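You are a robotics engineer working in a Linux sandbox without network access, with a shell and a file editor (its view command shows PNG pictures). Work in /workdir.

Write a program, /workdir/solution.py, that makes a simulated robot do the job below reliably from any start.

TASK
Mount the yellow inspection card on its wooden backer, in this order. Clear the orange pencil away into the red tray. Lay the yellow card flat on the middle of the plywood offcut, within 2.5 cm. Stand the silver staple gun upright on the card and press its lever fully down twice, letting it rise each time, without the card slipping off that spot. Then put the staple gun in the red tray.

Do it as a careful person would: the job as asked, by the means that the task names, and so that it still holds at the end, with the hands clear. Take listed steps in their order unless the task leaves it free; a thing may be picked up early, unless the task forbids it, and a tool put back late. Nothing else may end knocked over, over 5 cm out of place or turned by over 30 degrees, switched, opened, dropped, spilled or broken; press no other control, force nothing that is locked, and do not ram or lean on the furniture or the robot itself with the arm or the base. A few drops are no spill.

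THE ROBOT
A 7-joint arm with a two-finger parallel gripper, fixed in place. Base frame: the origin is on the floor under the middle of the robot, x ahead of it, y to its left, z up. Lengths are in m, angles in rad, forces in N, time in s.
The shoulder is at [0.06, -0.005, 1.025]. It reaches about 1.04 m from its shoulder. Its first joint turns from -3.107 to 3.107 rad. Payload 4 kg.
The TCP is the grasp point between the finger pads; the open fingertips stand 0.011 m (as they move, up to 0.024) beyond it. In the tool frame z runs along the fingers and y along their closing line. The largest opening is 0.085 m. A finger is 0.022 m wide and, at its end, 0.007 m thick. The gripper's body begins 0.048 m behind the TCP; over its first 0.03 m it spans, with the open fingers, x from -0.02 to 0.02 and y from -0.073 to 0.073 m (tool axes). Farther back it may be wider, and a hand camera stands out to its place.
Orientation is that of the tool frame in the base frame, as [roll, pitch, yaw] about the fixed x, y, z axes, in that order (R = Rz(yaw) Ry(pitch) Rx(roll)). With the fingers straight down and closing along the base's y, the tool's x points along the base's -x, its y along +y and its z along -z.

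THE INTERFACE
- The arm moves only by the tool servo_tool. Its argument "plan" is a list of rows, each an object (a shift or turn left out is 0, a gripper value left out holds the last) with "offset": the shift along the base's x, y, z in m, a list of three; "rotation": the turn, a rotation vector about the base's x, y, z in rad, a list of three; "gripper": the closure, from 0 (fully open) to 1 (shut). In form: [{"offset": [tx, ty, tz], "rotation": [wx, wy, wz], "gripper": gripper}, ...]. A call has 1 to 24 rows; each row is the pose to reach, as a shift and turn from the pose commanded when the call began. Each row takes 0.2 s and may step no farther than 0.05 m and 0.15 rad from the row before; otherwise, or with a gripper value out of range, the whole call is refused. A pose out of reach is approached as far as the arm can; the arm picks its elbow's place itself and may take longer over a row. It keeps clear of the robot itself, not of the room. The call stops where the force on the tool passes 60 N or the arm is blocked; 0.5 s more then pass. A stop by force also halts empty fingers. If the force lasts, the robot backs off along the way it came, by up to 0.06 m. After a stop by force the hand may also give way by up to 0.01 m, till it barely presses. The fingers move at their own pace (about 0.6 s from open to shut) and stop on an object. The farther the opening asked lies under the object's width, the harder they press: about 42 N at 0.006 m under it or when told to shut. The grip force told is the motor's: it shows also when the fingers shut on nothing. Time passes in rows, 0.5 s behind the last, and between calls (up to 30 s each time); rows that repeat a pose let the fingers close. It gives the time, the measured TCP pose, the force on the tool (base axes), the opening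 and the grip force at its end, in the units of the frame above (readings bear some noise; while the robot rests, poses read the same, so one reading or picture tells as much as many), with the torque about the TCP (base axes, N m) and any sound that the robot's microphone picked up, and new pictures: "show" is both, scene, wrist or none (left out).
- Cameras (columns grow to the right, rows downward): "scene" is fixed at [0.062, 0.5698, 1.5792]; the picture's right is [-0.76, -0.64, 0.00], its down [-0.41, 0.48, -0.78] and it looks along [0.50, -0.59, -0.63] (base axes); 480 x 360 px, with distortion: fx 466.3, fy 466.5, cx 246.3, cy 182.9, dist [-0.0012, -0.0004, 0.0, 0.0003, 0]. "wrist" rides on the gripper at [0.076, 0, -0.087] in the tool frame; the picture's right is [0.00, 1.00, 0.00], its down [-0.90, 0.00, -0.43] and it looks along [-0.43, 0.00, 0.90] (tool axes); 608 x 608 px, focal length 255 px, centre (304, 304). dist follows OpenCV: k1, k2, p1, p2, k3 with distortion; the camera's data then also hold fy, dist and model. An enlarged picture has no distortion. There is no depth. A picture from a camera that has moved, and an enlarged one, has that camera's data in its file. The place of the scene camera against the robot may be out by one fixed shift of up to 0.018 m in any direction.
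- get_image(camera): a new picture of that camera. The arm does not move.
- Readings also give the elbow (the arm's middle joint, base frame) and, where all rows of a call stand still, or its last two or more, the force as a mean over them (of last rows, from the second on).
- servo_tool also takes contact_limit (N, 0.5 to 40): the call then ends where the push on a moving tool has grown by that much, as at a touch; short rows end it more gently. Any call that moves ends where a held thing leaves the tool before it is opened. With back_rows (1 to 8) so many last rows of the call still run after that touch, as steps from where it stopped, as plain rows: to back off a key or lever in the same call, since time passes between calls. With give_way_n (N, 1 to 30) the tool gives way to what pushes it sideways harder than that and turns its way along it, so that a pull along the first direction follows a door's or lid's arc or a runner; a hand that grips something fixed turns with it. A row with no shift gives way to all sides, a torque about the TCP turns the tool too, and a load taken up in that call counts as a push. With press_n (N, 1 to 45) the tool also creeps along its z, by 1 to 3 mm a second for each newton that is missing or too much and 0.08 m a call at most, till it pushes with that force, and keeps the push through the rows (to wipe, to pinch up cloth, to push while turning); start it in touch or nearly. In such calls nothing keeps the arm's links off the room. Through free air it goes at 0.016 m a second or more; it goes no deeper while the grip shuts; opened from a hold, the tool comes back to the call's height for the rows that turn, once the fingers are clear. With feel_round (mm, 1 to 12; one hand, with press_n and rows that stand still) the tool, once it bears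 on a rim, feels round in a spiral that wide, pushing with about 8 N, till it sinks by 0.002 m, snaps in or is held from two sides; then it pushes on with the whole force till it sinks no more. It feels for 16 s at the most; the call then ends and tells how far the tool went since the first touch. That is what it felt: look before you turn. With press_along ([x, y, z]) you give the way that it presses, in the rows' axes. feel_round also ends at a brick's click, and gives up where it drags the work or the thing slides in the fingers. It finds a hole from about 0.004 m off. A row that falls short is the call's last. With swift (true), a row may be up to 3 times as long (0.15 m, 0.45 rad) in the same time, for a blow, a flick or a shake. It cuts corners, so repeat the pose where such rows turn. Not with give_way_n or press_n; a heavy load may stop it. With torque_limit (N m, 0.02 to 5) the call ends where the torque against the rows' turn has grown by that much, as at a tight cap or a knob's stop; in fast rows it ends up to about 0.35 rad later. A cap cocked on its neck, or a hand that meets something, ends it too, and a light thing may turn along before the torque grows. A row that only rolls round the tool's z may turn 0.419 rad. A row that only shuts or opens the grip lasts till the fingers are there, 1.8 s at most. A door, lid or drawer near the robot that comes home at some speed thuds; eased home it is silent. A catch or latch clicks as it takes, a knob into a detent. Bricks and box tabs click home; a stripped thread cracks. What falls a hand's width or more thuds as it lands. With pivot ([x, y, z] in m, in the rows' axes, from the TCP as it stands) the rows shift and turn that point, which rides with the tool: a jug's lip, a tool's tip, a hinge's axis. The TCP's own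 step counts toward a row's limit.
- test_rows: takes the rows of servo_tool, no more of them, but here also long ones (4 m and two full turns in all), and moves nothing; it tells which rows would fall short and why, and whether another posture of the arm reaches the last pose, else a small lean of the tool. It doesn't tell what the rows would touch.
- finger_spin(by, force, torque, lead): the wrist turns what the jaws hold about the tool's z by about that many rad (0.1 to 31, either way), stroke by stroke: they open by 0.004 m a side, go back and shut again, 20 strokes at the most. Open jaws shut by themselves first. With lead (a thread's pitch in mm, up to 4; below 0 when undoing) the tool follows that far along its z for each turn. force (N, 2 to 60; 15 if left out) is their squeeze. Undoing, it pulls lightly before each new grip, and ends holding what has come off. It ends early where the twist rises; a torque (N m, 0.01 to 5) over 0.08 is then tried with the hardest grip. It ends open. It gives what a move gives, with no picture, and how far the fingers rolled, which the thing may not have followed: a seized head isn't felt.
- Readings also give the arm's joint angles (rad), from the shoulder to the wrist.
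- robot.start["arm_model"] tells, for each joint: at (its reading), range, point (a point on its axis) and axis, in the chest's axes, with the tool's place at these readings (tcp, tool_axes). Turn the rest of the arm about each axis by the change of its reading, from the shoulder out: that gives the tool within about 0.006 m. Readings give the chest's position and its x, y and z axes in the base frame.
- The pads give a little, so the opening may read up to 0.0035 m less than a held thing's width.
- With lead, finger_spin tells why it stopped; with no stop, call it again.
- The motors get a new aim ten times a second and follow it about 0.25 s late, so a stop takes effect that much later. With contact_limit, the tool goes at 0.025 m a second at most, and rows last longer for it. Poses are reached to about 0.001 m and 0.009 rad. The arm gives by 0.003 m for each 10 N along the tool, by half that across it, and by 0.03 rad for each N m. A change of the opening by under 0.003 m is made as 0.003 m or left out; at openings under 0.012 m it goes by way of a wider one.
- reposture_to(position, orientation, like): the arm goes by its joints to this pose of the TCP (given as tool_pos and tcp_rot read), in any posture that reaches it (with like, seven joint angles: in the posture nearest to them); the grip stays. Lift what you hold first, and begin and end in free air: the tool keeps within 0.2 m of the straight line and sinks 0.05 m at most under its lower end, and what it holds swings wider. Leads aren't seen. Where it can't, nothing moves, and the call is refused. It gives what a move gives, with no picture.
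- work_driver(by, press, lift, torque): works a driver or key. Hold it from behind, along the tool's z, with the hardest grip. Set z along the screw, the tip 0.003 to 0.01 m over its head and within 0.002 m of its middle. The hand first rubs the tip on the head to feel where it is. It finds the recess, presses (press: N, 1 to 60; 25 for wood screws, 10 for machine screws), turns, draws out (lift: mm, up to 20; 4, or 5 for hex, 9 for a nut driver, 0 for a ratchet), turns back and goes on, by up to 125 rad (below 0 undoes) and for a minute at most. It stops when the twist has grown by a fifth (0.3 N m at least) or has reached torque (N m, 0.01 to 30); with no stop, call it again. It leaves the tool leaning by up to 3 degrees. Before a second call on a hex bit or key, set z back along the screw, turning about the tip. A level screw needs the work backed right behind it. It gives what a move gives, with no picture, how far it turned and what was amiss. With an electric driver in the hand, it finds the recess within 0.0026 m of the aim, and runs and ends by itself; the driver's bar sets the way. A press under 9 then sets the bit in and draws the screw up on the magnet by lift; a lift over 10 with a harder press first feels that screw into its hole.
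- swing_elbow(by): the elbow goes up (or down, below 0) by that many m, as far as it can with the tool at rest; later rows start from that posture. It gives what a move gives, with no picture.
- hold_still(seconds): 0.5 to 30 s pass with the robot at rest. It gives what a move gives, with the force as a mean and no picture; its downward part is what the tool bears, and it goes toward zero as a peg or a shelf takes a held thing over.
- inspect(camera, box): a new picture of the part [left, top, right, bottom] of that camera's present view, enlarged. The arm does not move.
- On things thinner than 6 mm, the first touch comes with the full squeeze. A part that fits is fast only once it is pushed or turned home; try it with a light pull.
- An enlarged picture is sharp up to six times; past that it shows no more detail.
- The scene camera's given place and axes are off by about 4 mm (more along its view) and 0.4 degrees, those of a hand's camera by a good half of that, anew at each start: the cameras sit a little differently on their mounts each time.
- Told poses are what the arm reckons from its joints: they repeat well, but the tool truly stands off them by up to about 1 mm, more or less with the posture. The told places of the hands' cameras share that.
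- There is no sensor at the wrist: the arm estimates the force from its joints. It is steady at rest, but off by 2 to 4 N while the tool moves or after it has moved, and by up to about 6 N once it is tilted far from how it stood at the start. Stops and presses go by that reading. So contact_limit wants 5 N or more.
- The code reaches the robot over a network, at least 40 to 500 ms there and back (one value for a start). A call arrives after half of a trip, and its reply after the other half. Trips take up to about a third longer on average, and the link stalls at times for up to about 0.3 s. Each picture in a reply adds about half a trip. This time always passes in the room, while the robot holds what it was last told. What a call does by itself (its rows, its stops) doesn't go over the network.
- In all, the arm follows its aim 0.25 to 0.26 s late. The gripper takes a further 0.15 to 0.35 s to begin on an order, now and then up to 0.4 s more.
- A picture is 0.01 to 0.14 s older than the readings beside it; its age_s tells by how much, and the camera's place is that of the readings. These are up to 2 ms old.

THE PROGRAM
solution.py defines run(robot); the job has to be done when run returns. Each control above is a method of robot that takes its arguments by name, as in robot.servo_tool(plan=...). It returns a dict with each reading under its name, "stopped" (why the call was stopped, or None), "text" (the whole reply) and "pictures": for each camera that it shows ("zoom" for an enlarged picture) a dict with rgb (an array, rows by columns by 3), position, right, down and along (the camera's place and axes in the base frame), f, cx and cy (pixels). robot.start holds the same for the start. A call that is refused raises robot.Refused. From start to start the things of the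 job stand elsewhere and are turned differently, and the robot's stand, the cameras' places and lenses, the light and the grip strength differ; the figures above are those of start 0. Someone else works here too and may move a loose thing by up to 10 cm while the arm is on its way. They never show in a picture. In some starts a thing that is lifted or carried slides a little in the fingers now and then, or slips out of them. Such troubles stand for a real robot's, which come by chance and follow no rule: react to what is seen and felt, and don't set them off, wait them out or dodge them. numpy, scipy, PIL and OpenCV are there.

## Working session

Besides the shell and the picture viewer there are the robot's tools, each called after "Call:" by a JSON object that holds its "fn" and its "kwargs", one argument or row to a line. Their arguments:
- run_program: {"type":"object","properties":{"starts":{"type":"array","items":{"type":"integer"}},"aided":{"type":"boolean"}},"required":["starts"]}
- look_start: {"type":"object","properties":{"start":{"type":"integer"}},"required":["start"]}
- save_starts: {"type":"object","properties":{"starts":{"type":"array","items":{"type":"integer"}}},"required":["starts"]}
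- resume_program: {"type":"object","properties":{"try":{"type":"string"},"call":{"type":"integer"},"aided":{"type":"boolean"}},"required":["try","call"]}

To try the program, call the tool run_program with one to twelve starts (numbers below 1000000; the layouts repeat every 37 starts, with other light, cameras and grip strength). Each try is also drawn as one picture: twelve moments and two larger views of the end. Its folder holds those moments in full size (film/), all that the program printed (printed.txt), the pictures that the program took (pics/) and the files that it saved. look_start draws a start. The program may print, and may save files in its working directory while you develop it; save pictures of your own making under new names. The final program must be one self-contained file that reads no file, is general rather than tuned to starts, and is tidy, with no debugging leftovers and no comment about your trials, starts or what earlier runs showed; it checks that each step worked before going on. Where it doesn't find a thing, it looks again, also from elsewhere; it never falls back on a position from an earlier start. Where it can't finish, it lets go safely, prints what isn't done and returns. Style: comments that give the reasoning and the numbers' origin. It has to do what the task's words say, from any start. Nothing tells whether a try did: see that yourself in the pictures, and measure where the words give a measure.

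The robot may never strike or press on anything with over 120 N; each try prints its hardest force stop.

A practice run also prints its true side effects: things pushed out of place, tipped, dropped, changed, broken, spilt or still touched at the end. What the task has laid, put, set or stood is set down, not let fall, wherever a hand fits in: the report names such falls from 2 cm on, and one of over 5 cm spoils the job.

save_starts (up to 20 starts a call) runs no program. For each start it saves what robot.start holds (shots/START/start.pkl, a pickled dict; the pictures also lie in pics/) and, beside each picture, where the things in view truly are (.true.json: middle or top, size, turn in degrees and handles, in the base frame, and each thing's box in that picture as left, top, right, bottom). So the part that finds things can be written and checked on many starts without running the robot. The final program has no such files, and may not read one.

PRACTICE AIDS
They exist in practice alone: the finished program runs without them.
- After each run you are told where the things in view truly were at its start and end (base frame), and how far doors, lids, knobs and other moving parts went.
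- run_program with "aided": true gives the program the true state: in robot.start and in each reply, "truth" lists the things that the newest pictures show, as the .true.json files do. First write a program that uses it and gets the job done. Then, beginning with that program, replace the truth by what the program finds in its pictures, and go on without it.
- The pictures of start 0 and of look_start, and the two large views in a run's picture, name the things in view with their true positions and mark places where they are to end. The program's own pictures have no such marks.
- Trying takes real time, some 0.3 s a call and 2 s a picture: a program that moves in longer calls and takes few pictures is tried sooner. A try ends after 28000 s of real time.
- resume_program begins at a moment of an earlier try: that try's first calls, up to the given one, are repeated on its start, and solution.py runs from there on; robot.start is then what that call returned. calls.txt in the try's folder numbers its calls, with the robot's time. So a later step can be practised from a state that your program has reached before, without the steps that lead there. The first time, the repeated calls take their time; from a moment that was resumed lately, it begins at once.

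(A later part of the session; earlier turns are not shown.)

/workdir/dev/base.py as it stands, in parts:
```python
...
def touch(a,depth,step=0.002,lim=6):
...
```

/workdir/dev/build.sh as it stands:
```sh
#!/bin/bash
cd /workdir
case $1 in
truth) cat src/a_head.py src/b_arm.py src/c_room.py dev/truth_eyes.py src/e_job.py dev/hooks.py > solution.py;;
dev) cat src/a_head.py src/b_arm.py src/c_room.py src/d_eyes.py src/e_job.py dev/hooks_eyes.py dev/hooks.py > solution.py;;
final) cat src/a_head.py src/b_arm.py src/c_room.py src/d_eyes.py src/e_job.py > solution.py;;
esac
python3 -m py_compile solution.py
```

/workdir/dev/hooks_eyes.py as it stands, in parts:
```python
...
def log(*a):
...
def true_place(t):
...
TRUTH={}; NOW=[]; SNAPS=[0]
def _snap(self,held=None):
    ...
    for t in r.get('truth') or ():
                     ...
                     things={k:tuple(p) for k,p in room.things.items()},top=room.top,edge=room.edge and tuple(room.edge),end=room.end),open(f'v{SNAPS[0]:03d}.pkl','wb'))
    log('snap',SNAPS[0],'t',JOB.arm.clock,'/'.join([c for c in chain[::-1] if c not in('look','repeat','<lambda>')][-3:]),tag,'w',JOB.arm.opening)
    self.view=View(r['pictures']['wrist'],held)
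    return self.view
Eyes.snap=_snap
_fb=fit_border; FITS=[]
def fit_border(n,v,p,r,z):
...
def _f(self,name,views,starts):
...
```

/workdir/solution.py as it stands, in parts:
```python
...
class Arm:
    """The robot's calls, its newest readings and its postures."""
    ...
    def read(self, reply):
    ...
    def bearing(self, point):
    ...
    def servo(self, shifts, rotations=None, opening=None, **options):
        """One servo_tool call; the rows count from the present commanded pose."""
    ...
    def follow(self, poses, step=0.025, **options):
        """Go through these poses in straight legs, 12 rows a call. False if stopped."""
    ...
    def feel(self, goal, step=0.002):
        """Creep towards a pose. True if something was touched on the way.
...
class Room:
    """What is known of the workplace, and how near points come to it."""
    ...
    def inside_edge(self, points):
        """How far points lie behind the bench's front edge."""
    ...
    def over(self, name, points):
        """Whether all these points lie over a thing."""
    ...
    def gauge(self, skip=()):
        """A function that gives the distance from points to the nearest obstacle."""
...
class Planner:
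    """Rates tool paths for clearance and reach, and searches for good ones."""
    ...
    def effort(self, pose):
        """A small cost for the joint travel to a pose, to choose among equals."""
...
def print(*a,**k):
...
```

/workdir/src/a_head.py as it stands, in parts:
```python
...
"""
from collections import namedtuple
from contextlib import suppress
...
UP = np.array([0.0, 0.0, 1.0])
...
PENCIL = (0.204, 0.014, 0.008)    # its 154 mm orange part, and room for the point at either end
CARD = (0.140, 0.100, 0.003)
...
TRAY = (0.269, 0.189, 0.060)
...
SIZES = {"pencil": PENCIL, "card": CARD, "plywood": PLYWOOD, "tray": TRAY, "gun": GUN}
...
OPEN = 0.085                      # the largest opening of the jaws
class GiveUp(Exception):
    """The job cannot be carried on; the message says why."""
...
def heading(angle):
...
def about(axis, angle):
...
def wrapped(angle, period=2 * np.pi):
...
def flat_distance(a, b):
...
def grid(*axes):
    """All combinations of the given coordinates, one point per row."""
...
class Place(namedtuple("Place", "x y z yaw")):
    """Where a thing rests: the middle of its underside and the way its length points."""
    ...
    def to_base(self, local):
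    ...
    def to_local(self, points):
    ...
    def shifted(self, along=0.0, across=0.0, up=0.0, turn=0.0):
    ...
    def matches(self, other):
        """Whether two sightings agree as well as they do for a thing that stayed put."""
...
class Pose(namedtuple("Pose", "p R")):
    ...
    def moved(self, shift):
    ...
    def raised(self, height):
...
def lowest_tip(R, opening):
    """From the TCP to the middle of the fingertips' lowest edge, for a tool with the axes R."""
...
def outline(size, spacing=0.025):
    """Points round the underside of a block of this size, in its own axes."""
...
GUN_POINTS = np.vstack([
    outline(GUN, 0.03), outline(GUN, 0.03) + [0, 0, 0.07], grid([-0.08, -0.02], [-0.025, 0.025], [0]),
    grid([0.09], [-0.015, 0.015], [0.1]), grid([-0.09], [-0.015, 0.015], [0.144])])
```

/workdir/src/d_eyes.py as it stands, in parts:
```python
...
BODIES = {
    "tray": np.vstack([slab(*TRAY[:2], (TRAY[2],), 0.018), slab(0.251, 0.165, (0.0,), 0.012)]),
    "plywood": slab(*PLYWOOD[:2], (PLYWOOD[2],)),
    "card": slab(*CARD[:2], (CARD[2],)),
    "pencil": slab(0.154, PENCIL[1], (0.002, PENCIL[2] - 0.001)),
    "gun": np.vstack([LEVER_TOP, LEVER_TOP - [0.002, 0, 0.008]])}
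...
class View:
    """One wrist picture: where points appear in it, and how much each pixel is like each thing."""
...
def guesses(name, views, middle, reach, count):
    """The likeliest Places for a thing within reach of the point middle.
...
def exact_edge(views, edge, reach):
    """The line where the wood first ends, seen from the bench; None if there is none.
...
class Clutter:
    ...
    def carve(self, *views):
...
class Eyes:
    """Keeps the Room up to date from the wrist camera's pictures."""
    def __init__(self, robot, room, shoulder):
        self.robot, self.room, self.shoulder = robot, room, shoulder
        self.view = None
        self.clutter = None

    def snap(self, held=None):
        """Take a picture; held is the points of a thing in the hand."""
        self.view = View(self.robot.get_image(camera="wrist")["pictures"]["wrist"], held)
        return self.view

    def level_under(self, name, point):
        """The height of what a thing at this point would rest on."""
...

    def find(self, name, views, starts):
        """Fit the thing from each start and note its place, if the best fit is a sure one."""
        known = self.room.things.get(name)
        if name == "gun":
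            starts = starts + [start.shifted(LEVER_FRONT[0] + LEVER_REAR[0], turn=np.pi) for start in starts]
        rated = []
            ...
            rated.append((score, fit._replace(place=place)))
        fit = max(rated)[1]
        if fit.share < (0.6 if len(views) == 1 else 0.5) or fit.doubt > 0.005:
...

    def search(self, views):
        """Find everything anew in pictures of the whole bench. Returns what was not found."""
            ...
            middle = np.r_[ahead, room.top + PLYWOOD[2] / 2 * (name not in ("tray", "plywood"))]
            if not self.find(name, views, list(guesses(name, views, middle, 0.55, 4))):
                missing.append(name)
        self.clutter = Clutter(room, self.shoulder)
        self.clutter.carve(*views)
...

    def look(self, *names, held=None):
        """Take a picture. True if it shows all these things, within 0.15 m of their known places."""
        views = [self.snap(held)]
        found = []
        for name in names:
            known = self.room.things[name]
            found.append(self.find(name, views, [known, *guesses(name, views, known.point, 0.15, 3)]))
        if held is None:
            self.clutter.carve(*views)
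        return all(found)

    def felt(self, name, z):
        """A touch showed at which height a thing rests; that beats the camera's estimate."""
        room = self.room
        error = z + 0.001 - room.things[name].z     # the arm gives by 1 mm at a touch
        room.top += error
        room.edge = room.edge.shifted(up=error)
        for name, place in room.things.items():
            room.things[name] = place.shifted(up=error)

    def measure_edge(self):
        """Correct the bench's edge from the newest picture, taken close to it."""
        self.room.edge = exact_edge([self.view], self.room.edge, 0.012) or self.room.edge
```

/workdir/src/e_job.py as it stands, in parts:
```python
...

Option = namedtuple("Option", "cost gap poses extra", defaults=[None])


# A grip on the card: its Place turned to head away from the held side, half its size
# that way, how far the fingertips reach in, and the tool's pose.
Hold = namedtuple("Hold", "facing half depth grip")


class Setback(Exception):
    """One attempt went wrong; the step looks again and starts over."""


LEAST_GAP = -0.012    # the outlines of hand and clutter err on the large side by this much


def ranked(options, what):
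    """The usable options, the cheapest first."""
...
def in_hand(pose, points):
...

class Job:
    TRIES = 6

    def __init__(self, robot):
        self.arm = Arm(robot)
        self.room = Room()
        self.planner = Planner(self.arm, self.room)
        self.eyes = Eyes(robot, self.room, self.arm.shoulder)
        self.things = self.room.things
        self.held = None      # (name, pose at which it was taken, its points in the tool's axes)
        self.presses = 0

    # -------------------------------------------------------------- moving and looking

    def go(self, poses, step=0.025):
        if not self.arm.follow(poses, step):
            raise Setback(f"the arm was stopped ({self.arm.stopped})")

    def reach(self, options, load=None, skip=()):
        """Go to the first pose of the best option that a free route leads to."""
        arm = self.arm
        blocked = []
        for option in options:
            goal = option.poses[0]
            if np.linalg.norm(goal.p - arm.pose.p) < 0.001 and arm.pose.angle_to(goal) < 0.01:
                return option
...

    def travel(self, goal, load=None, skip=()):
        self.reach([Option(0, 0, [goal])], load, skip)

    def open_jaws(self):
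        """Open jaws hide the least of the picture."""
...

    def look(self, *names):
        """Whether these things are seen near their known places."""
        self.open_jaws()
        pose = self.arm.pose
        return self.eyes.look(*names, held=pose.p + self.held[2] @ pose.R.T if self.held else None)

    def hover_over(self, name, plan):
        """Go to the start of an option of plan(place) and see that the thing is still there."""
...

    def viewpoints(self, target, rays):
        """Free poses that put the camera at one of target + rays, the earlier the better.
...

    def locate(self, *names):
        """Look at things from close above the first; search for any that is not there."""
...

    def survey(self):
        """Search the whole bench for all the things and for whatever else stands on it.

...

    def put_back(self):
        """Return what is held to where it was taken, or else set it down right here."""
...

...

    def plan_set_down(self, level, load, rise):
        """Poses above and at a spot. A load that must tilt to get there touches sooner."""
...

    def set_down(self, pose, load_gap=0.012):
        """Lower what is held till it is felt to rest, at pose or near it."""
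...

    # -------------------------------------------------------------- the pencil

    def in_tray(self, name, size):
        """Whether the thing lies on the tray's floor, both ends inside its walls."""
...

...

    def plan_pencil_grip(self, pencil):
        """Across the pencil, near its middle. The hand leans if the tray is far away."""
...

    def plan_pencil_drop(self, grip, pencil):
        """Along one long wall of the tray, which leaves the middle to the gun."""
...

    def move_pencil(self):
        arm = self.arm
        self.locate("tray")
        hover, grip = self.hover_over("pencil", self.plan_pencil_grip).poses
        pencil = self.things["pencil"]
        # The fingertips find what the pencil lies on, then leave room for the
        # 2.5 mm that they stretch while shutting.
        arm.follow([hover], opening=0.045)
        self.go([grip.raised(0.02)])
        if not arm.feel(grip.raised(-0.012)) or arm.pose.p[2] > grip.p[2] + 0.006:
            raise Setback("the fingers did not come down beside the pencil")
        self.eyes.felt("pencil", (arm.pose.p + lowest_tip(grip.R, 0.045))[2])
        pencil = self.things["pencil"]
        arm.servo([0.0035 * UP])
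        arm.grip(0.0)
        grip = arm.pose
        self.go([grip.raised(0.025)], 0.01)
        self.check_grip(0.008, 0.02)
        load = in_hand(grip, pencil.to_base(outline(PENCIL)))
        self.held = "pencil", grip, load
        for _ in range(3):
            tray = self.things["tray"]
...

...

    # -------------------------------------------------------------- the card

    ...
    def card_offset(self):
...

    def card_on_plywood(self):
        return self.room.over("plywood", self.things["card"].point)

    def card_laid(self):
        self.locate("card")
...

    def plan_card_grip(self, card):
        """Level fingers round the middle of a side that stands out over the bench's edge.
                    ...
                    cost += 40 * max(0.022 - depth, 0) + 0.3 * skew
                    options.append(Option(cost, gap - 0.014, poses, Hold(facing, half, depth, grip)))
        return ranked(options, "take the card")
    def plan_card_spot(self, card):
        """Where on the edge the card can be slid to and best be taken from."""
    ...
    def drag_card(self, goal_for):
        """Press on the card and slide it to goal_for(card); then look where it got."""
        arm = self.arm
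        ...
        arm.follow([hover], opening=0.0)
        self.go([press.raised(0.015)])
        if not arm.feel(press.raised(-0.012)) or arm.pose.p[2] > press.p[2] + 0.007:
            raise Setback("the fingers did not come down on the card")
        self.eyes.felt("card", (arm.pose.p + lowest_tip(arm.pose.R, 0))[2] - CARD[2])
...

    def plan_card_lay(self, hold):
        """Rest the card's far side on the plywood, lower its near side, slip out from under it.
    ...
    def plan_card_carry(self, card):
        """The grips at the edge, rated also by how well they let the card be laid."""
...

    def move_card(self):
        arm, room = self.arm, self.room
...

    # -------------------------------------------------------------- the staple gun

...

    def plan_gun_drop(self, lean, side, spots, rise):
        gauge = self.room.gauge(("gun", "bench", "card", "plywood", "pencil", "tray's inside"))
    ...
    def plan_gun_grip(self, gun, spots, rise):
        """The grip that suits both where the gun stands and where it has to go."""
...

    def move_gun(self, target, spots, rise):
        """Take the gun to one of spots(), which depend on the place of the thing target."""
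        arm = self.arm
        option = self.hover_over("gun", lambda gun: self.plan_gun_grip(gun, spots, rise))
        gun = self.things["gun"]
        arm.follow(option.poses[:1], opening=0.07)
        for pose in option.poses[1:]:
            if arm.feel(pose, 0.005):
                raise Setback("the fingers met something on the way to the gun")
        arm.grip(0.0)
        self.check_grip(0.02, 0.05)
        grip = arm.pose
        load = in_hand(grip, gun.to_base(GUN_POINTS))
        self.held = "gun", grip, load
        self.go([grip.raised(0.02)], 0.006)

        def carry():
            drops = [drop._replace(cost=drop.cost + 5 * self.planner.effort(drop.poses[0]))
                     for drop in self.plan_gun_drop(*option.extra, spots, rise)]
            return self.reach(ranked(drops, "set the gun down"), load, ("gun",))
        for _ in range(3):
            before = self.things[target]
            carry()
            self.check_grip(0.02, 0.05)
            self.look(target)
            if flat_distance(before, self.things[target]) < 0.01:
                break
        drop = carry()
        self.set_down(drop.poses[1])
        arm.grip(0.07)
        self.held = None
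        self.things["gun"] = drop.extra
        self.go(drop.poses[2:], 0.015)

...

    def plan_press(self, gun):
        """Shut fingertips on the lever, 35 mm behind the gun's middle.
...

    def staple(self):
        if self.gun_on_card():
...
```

View /workdir/runs/015_start103/film.png

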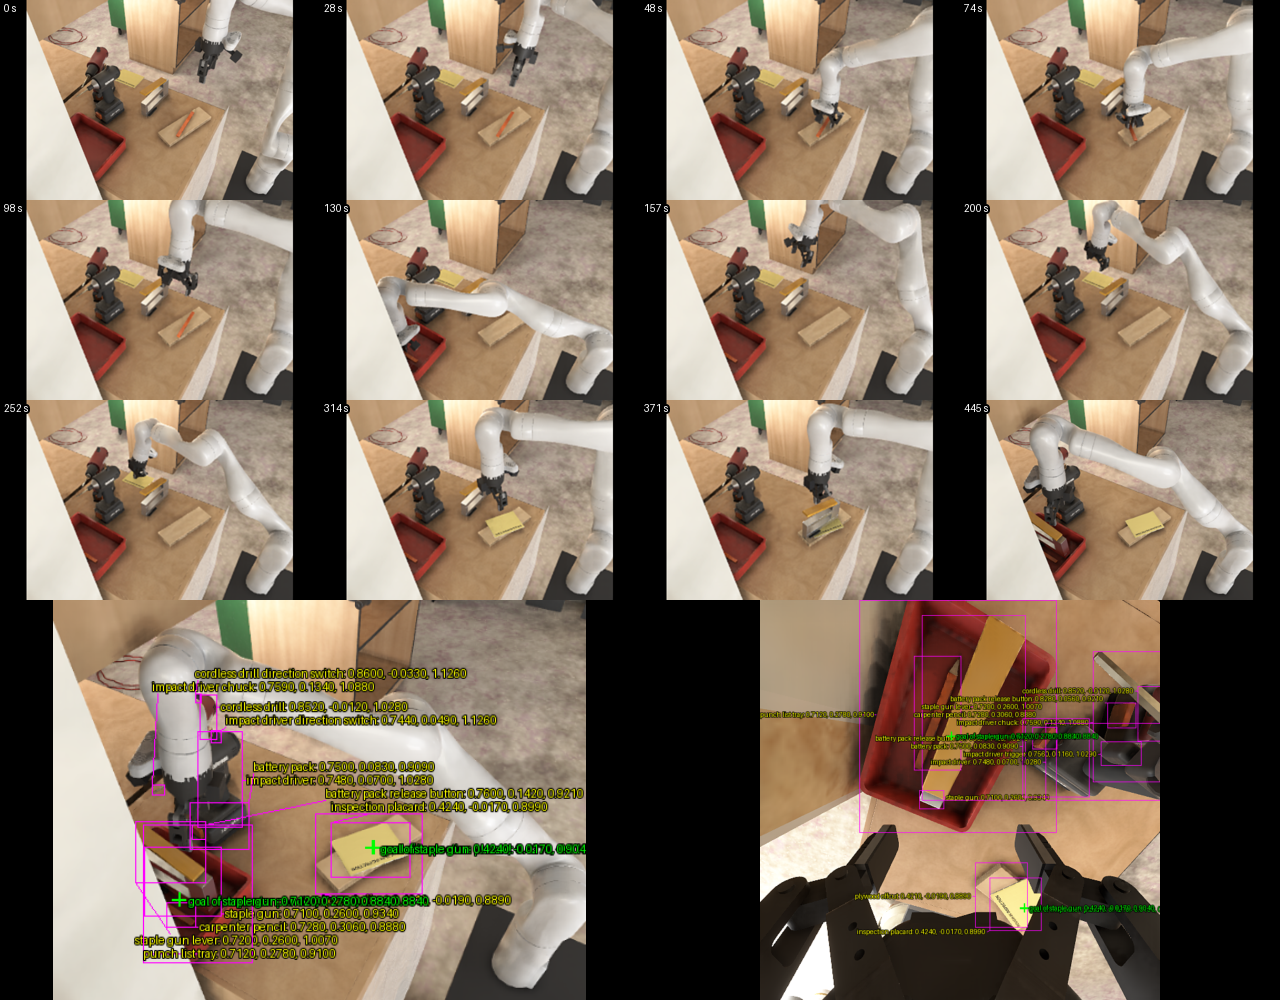

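```bash
cd /workdir && cp -r src /tmp/src_015 && python3 - <<'E'
s=open('src/d_eyes.py').read()
old=s[s.index("    def find(self"):s.index("        if name == \"gun\":\n            starts")]
s=s.replace(old,'''    def best_fit(self, name, views, starts):
        """Fit the thing from each of these places, and prefer the one where it was."""
        known = self.room.things.get(name)
''')
old=s[s.index("        fit = max(rated)[1]"):s.index("    def search(self")]
s=s.replace(old,'''        return max(rated)[1]

''')
s=s.replace('''            if not self.find(name, views, list(guesses(name, views, middle, 0.55, 4))):
                missing.append(name)
''','''            fit = self.best_fit(name, views, list(guesses(name, views, middle, 0.55, 4)))
            if fit.share > 0.5 and fit.doubt < 0.005:
                room.things[name] = fit.place
            else:
                missing.append(name)
''')
old=s[s.index("    def look(self"):s.index("    def felt(self")]
s=s.replace(old,'''    def look(self, *names, held=None):
        """Take a picture, and return those of the named things that it shows.

        People move things by up to 0.1 m, so each is sought within 0.15 m of its known
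        place. The other things are only corrected where they have plainly moved.
        """
        room, views = self.room, [self.snap(held)]
        found = set()
        for name in [name for name in BODIES if name in room.things]:
            known = room.things[name]
            fit = self.best_fit(name, views, [known, *guesses(name, views, known.point, 0.15, 3)])
            if name in names and fit.share > 0.6 and fit.doubt < 0.005:
                room.things[name] = fit.place
                found.add(name)
            elif fit.share > 0.8 and fit.count > 70 and not fit.place.matches(known):
                room.things[name] = fit.place
        if "card" in found and room.inside_edge(room.things["card"].point) < 0.15:
            # Card and edge in one picture: the camera's error drops out of their distance.
            room.edge = exact_edge(views, room.edge, 0.012) or room.edge
        if held is None:
            self.clutter.carve(*views)
        return found

''')
old=s[s.index("    def measure_edge(self"):]
s=s.replace(old,'\n')
s=s.replace('''        self.view = None
        self.clutter = None
''','''        self.clutter = None
''').replace('''        self.view = View(self.robot.get_image(camera="wrist")["pictures"]["wrist"], held)
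        return self.view
''','''        return View(self.robot.get_image(camera="wrist")["pictures"]["wrist"], held)
''')
s=s.replace('''        error = z + 0.001 - room.things[name].z     # the arm gives by 1 mm at a touch
''','''        error = z + 0.001 - self.level_under(name, room.things[name].point)   # the arm gives by 1 mm
        if abs(error) > 0.008:
            return
''')
open('src/d_eyes.py','w').write(s)

s=open('src/e_job.py').read()
def rep(a,b,new):
    global s
    i=s.index(a); j=s.index(b,i) if b else len(s); s=s[:i]+new+s[j:]
rep('Option = namedtuple','class Setback','''Option = namedtuple("Option", "cost gap poses extra", defaults=[None])

# A thing in the hand: where it was taken, with which pose, and its points in the tool's axes.
Held = namedtuple("Held", "name place grip load")

# A grip on the card: its Place turned to head away from the held side, half its size
# that way, how far the fingertips reach in, and the tool's pose.
Pinch = namedtuple("Pinch", "facing half depth grip")

# A part of the job: the things that it hangs on, the action, and how often it may be tried.
Step = namedtuple("Step", "what things action tries")


''')
s=s.replace('Hold(facing','Pinch(facing')
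rep('class Job:','    def reach(','''class Job:
    def __init__(self, robot):
        self.arm = Arm(robot)
        self.room = Room()
        self.planner = Planner(self.arm, self.room)
        self.eyes = Eyes(robot, self.room, self.arm.shoulder)
        self.things = self.room.things    # all but the one in the hand
        self.held = None
        self.located = None, set()        # the last close look: the arm's pose and what it showed
        self.gun_home = None
        self.presses = 0

    # -------------------------------------------------------------- moving and looking

    def go(self, poses, step=0.025):
        if not self.arm.follow(poses, step):
            raise Setback(f"the arm was stopped ({self.arm.stopped})")

    def creep(self, poses, step=0.005):
        """Go where nothing should be in the way, but stop at the first touch."""
        for pose in poses:
            if self.arm.feel(pose, step):
                raise Setback(f"the hand met something ({self.arm.stopped})")

''')
s=s.replace('def reach(self, options, load=None, skip=()):','def reach(self, options, skip=()):').replace('''        arm = self.arm
        blocked = []
''','''        arm = self.arm
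        load = self.held.load if self.held else None
        blocked = []
''').replace('''    def travel(self, goal, load=None, skip=()):
        self.reach([Option(0, 0, [goal])], load, skip)''','''    def travel(self, goal, skip=()):
        self.reach([Option(0, 0, [goal])], skip)''')
rep('    def look(self','    def hover_over','''    def look(self, *names):
        """Those of these things that are seen from here."""
        self.open_jaws()
        pose = self.arm.pose
        return self.eyes.look(*names, held=pose.p + self.held.load @ pose.R.T if self.held else None)

''')
rep('    def locate(self','    def survey','''    def locate(self, name, *others):
        """Look at a thing from close above, and search for it if it is not there.

        The other things are measured too, as far as that picture shows them.
        """
        for _ in range(3):
            if self.located[0] is self.arm.pose and name in self.located[1]:
                return
            before = self.things[name]
            # From here it fills a third of the picture's width, and the fingers clear it.
            distance = {"tray": 0.40, "gun": 0.36}.get(name, 0.30)
            inward = -heading(self.arm.bearing(before.point))
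            rays = [scale * distance * (np.cos(slant) * UP + np.sin(slant) * inward)
                    for slant in (0.0, 0.3, 0.6) for scale in (1, 0.85, 1.2)]
            self.reach(self.viewpoints(before.point, rays))
            found = self.look(name, *others)
            if name not in found:
                self.survey()
            elif flat_distance(before, self.things[name]) < 0.05:
                self.located = self.arm.pose, found
                return
        raise Setback(f"the {name} cannot be seen")

''')
rep('    def put_back(self','    def plan_set_down','''    # -------------------------------------------------------------- holding things

    def take(self, name, points):
        """Shut the jaws on a thing that has these points."""
        arm = self.arm
        arm.grip(0.0)
        if not GRIP_WIDTHS[name][0] < arm.opening < GRIP_WIDTHS[name][1]:
            raise Setback(f"the jaws shut to {arm.opening * 1000:.0f} mm, which is not the {name}")
        place = self.things.pop(name)
        self.held = Held(name, place, arm.pose, in_hand(arm.pose, place.to_base(points)))

    def holding(self):
        return self.held is not None and self.arm.opening > GRIP_WIDTHS[self.held.name][0]

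    def check_hold(self):
        if not self.holding():
            raise Setback(f"the {self.held.name} slipped out of the fingers")

    def let_go(self, opening):
        """Open the jaws; what they held is now expected under them."""
        if self.held:
            name, old, grip, _ = self.held
            now = self.arm.pose
            turn = Rotation.from_matrix(now.R @ grip.R.T).as_rotvec()[2]
            x, y, _ = point = now.p + about(UP, turn) @ (old.point - grip.p)
            self.things[name] = Place(x, y, self.eyes.level_under(name, point), old.yaw + turn)
            self.held = None
        self.arm.grip(opening)

    def carry(self, plan, target):
        """Take the load to the start of an option of plan(), and see that the target is still there."""
        for _ in range(3):
            before = self.things[target]
            self.check_hold()
            self.reach(plan())
            self.look(target)
            if before.matches(self.things[target]):
                break
        option = self.reach(plan())
        self.check_hold()
        return option

    def put_back(self):
        """Return what is held to where it was taken, or else set it down right here."""
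        arm, held = self.arm, self.held
        try:
            self.travel(held.grip.raised(0.025), ("tray's inside",))
            self.set_down(held.grip)
        except Setback:
            arm.servo([[0, 0, 0]])
            if self.holding():
                lowest = (arm.pose.p + held.load @ arm.pose.R.T)[:, 2].min()
                arm.feel(arm.pose.raised(self.room.top - lowest - 0.01), 0.004)

    def back_off(self):
        """After a setback: set down what is held, let go, and draw the fingers clear."""
        arm = self.arm
        arm.servo([[0, 0, 0]])
        if self.holding():
            self.put_back()
        self.let_go(min(OPEN, arm.opening + 0.03))
        if self.room.top is not None and arm.pose.p[2] < self.room.top + 0.19:
            back = arm.pose.moved(-0.05 * arm.pose.R[:, 2])
            arm.follow([back, back.raised(0.04)], 0.015)

''')
rep('    def set_down(self','    # -------------------------------------------------------------- the pencil','''    def set_down(self, pose):
        """Lower what is held till it is felt to rest.

        It may have slid down in the fingers, or turn in them when one end touches.
        """
        self.creep([pose.raised(0.02)])
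        if not self.arm.feel(pose.raised(-0.03)):
            raise Setback("nothing was felt underneath")
        self.check_hold()

''')
rep('    def in_tray(','    def plan_pencil_grip','''    def in_tray(self, name):
        """Whether the thing rests on the tray's floor, both ends inside its rim."""
        place, half = self.things[name], SIZES[name][0] / 2
        ends = place.to_base([[-half, 0, 0], [half, 0, 0]])
        return self.room.over("tray", ends) and place.z < self.room.top + 0.01

''')
rep('    def move_pencil(self','    # -------------------------------------------------------------- the card','''    def move_pencil(self):
        arm = self.arm
        hover, grip = self.hover_over("pencil", self.plan_pencil_grip).poses
        # The fingertips find what the pencil lies on, then leave room for the
        # 2.5 mm that they stretch while shutting.
        arm.follow([hover], opening=0.045)
        self.creep([grip.raised(0.02)])
        if not arm.feel(grip.raised(-0.015)) or arm.pose.p[2] > grip.p[2] + 0.006:
            raise Setback("the fingers did not come down beside the pencil")
        self.eyes.felt("pencil", (arm.pose.p + lowest_tip(grip.R, 0.045))[2])
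        arm.servo([0.0035 * UP])
        self.take("pencil", outline(PENCIL))
        _, pencil, grip, _ = self.held
        self.go([grip.raised(0.025)], 0.01)
        hover, down = self.carry(lambda: self.plan_pencil_drop(grip, pencil), "tray").poses
        self.set_down(down)
        arm.servo([0.001 * UP])
        self.let_go(0.022)
        self.go([hover])

''')
rep('    def card_on_plywood','    def plan_card_grip','''    def card_on_plywood(self):
        return self.room.over("plywood", self.things["card"].point)

''')
s=s.replace('''        self.go([press.raised(0.015)])
        if not arm.feel(press.raised(-0.012)) or arm.pose.p[2] > press.p[2] + 0.007:
''','''        self.creep([press.raised(0.025)])
        # A card that leans on the plywood lies up to 18 mm higher than a flat one.
        if not arm.feel(press.raised(-0.02)) or arm.pose.p[2] > press.p[2] + 0.02:
''').replace('"""Press on the card and slide it to goal_for(card); then look where it got."""','"""Press on the card and slide it to goal_for(card)."""')
rep('    def move_card(self','    # -------------------------------------------------------------- the staple gun','''    def card_at_edge(self):
        """Whether the card stands out far enough, at a spot where the hand gets at it."""
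        card = self.things["card"]
        return (abs(self.room.inside_edge(card.point) - self.EDGE_MARGIN) < 0.006
                and flat_distance(card, self.plan_card_spot(card)) < 0.025)

    def slide_card_to_edge(self):
        self.drag_card(self.plan_card_spot)

    def centre_card(self):
        self.drag_card(lambda card: self.things["plywood"])

    def move_card(self):
        arm = self.arm
        _, _, poses, pinch = self.reach(self.plan_card_carry(self.things["card"]))
        arm.grip(0.03)
        self.go(poses[1:3])
        self.creep([pinch.grip], 0.004)
        self.go([pinch.grip])
        self.take("card", outline(CARD) + 0.002 * UP)
        self.go([pinch.grip.raised(0.03)], 0.01)
        _, _, poses, flat = self.reach(self.plan_card_lay(pinch))
        self.check_hold()
        self.go([poses[1]], 0.006)
        card = self.held.place
        self.let_go(0.03)
        self.things["card"] = flat.shifted(turn=card.yaw - pinch.facing.yaw)
        self.go([poses[2]], 0.004)
        self.go([poses[3]], 0.005)
        self.go([poses[4]])

''')
s=s.replace('def plan_card_lay(self, hold):','def plan_card_lay(self, pinch):').replace('hold.','pinch.')
s=s.replace('''    def plan_gun_drop(''','''    def spots_aside(self):
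        """Round the place that the gun came from."""
        for along, across in grid([0, -0.04, 0.04], [0, -0.04, 0.04]):
            spot = self.gun_home.shifted(along, across)._replace(z=self.room.top)
            gap = self.room.gauge(("gun", "bench"))(spot.to_base(GUN_POINTS) + 0.005 * UP).min()
            yield np.hypot(along, across) + 200 * max(0.02 - gap, 0), spot

    def plan_gun_drop(''')
rep('    def move_gun(self','    def plan_press','''    def move_gun(self, target, spots, rise):
        """Take the gun to one of spots(), which depend on the place of the thing target."""
        option = self.hover_over("gun", lambda gun: self.plan_gun_grip(gun, spots, rise))
        self.gun_home = self.gun_home or self.things["gun"]
        self.arm.follow(option.poses[:1], opening=0.07)
        self.creep(option.poses[1:])
        self.take("gun", GUN_POINTS)
        self.go([self.held.grip.raised(0.02)], 0.006)

        def drops():
            return ranked([drop._replace(cost=drop.cost + 5 * self.planner.effort(drop.poses[0]))
                           for drop in self.plan_gun_drop(*option.extra, spots, rise)], "set the gun down")
        poses = self.carry(drops, target).poses
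        self.set_down(poses[1])
        self.let_go(0.07)
        self.go(poses[2:], 0.015)

    def stand_gun_on_card(self):
        self.move_gun("card", self.spots_on_card, 0.025)

    def stand_gun_aside(self):
        self.move_gun("card", self.spots_aside, 0.025)

    def put_gun_away(self):
        self.move_gun("tray", self.spots_in_tray, TRAY[2] + 0.015)

    def gun_on_card(self):
        gun, card, plywood = (self.things[name] for name in ("gun", "card", "plywood"))
        along, across, _ = gun.to_local(card.point)
        return (abs(along - self.GUN_SETBACK) < 0.014 and abs(across) < 0.015
                and abs(wrapped(gun.yaw - plywood.yaw, np.pi)) < 0.2)

''')
rep('    def staple(self',None,'''    # -------------------------------------------------------------- the order of it

    def next_step(self):
        """The first thing left to do, by all that was seen so far; None at the end."""
        if not self.in_tray("pencil"):
            return Step("putting the pencil in the tray", ("tray", "pencil"), self.move_pencil, 6)
        # The task allows 25 mm and the camera errs by up to 6 mm. A card is laid to
        # within 10 mm, which leaves it 9 mm to shift under the gun.
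        gun_there = self.room.over("plywood", self.things["gun"].point)
        if self.card_offset() > (0.019 if gun_there or self.presses else 0.010):
            if gun_there:
                return Step("freeing the card", ("card", "gun"), self.stand_gun_aside, 3)
            if self.card_on_plywood():
                return Step("centring the card", ("plywood", "card"), self.centre_card, 8)
            if not self.card_at_edge():
                return Step("sliding the card to the edge", ("card",), self.slide_card_to_edge, 12)
            return Step("laying the card on the plywood", ("plywood", "card"), self.move_card, 6)
        if self.presses < 2:
            if not self.gun_on_card():
                return Step("standing the gun on the card", ("card", "gun"), self.stand_gun_on_card, 6)
            return Step("pressing the lever", ("gun",), self.press_lever, 8)
        if not self.in_tray("gun"):
            return Step("putting the gun in the tray", ("tray", "gun"), self.put_gun_away, 6)
        return None

    def review(self, names):
        """Look at each of these things, and at what it lies on or what lies on it."""
        partners = {"tray": ["pencil"], "card": ["plywood"], "plywood": ["card"], "gun": ["card"]}
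        for name in names:
            near = [other for other in partners.get(name, [])
                    if flat_distance(self.things[name], self.things[other]) < 0.1]
            self.locate(name, *near)

    def run(self):
        """Look, act if the step is still due, look at what came of it; and so on."""
        self.survey()
        tries, unchecked = Counter(), ()
        for _ in range(60):
            try:
                self.review(unchecked)
                step, unchecked = self.next_step(), ()
                self.review(step.things if step else ("tray", "gun", "card"))
                if step != self.next_step():
                    continue
                if step is None:
                    return
                tries[step] += 1
                if tries[step] > step.tries:
                    break
                if "card" == step.things[-1]:
                    self.presses = 0
                unchecked = step.things[-1:]
                step.action()
            except Setback as setback:
                print(f"Setback: {setback}. Looking again.")
                self.back_off()
        raise GiveUp(step.what if step else "the last check")


def run(robot):
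    job = Job(robot)
    try:
        job.run()
    except (GiveUp, Setback) as reason:
        print(f"Not done: {reason}, nor what follows it.")
    else:
        print("Done.")
''')
s=s.replace('''LEAST_GAP =''','''GRIP_WIDTHS = {"pencil": (0.006, 0.02), "card": (0.0015, 0.006), "gun": (0.02, 0.05)}
LEAST_GAP =''')
open('src/e_job.py','w').write(s)
s=open('src/a_head.py').read().replace('from collections import namedtuple','from collections import Counter, namedtuple'); open('src/a_head.py','w').write(s)

s=open('dev/hooks_eyes.py').read()
s=s.replace("    self.view=View(r['pictures']['wrist'],held)\n    return self.view","    return View(r['pictures']['wrist'],held)")
s=s[:s.index('_fb=fit_border')]+'''LAST={}
_bf=Eyes.best_fit
def _b(self,name,views,starts):
    LAST[name]=f=_bf(self,name,views,starts); return f
Eyes.best_fit=_b
def _report(self,old,names):
    for name,f in LAST.items():
        p=self.room.things.get(name); ok=p is not old.get(name)
        if not ok and name not in names: continue
        msg=f'   {name} {("ok" if name in names else "NOTICED") if ok else "MISS"} {np.round(f.place[:3],4)} {np.degrees(f.place.yaw):.0f} share {f.share:.2f} n {f.count:.0f} doubt {f.doubt*1000:.1f}'
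        if ok and name in old: msg+=f' moved {flat_distance(old[name],p)*1000:.0f}'+(' !!' if not old[name].matches(p) else '')
        if name in NOW and p is not None:
            T=true_place(TRUTH[name]); T=T.shifted(-0.0122) if name=='pencil' else T
            msg+=f' err {np.round(T.to_local(p.point)*1000,1)} {np.degrees(wrapped(p.yaw-T.yaw,2*np.pi if name=="gun" else np.pi)):.1f} tilt {TRUTH[name].get("tilt")}'
        if name=='card' and ok: msg+=f' edge {self.room.inside_edge(p.point)*1000:.0f}'
        log(msg)
_look=Eyes.look
def _l(self,*names,held=None):
    old=dict(self.room.things); LAST.clear(); r=_look(self,*names,held=held); _report(self,old,names); return r
Eyes.look=_l
_search=Eyes.search
def _s(self,views):
    old=dict(self.room.things); LAST.clear(); r=_search(self,views); _report(self,old,list(BODIES)); log('search missing',r); return r
Eyes.search=_s
_felt=Eyes.felt
def _fe(self,name,z): _felt(self,name,z); log('felt',name,'z',float(z),'top',float(self.room.top))
Eyes.felt=_fe
'''
s=s.replace("not in('look','repeat','<lambda>')","not in('look','_l','_s','review','<lambda>')")
open('dev/hooks_eyes.py','w').write(s)
E
grep -n "load, (\|self.reach(.*load\|TRIES\|measure_edge\|check_grip\|placed" src/*.py; dev/build.sh dev; python3 -m pyflakes solution.py 2>&1 | head
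```

```text
python3.13: No module named pyflakes
```

```bash
cd /workdir && python3 - <<'E'
s=open('src/e_job.py').read()
i=s.index('    def run(self):'); j=s.index('def run(robot):')
s=s[:i]+'''    def run(self):
        """Look, act if the step is still due, look at what came of it; and so on."""
        self.survey()
        tries, unchecked, step = Counter(), (), None
        while tries["looks"] < 60 and tries["setbacks"] < 12:
            tries["looks"] += 1
            try:
                self.review(unchecked)
                step, unchecked = self.next_step(), ()
                self.review(step.things if step else ("tray", "gun", "card"))
                if step != self.next_step():
                    continue
                if step is None:
                    return
                tries[step] += 1
                if tries[step] > step.tries:
                    break
                unchecked = step.things[-1:]
                step.action()
            except Setback as setback:
                print(f"Setback: {setback}. Looking again.")
                tries["setbacks"] += 1
                self.back_off()
        raise GiveUp(step.what if step else "the last check")


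'''+s[j:]
s=s.replace('''        arm = self.arm
        hover, press, end, above = self.hover_over(''','''        arm, self.presses = self.arm, 0
        hover, press, end, above = self.hover_over(''')
open('src/e_job.py','w').write(s)
s=open('dev/hooks.py').read()
s+='''
for _n in ('move_pencil','slide_card_to_edge','centre_card','move_card','stand_gun_on_card','stand_gun_aside','press_lever','put_gun_away'):
    def _w(self,_f=getattr(Job,_n),_n=_n): log('STEP',_n,'t',self.arm.clock); return _f(self)
    setattr(Job,_n,_w)
'''
open('dev/hooks.py','w').write(s)
E
dev/build.sh dev; cat > dev/summ3.py <<'E'
import sys,glob,re
for r in sorted(glob.glob(f'runs/{sys.argv[1]}_start*')):
    L=open(r+'/log.txt').read().split('\n'); out=[]
    ab=dict(move_pencil='P',slide_card_to_edge='e',centre_card='c',move_card='C',stand_gun_on_card='G',stand_gun_aside='A',press_lever='l',put_gun_away='T')
    print(r,''.join(ab[l.split()[1]] for l in L if l.startswith('STEP')),'min gap',min([float(l.split('gap')[1].split()[0]) for l in L if l.startswith('route')]+[1]))
    sn=''
    for l in L:
        if l.startswith('snap'): sn=' '.join(l.split()[1:5])
        if '!!' in l or 'MISS' in l or 'NOTICED' in l or ('PRINT' in l and 'Done.' not in l) or (l.startswith('t ') and 'changed by as much' not in l and 'None' not in l and not re.search(r"w [\d.]+ +\['heard[^']*'\]$",l)) or 'reposture False' in l: print('   ',sn,'|',l.strip()[:170])
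E
```

```text
(no output)
```

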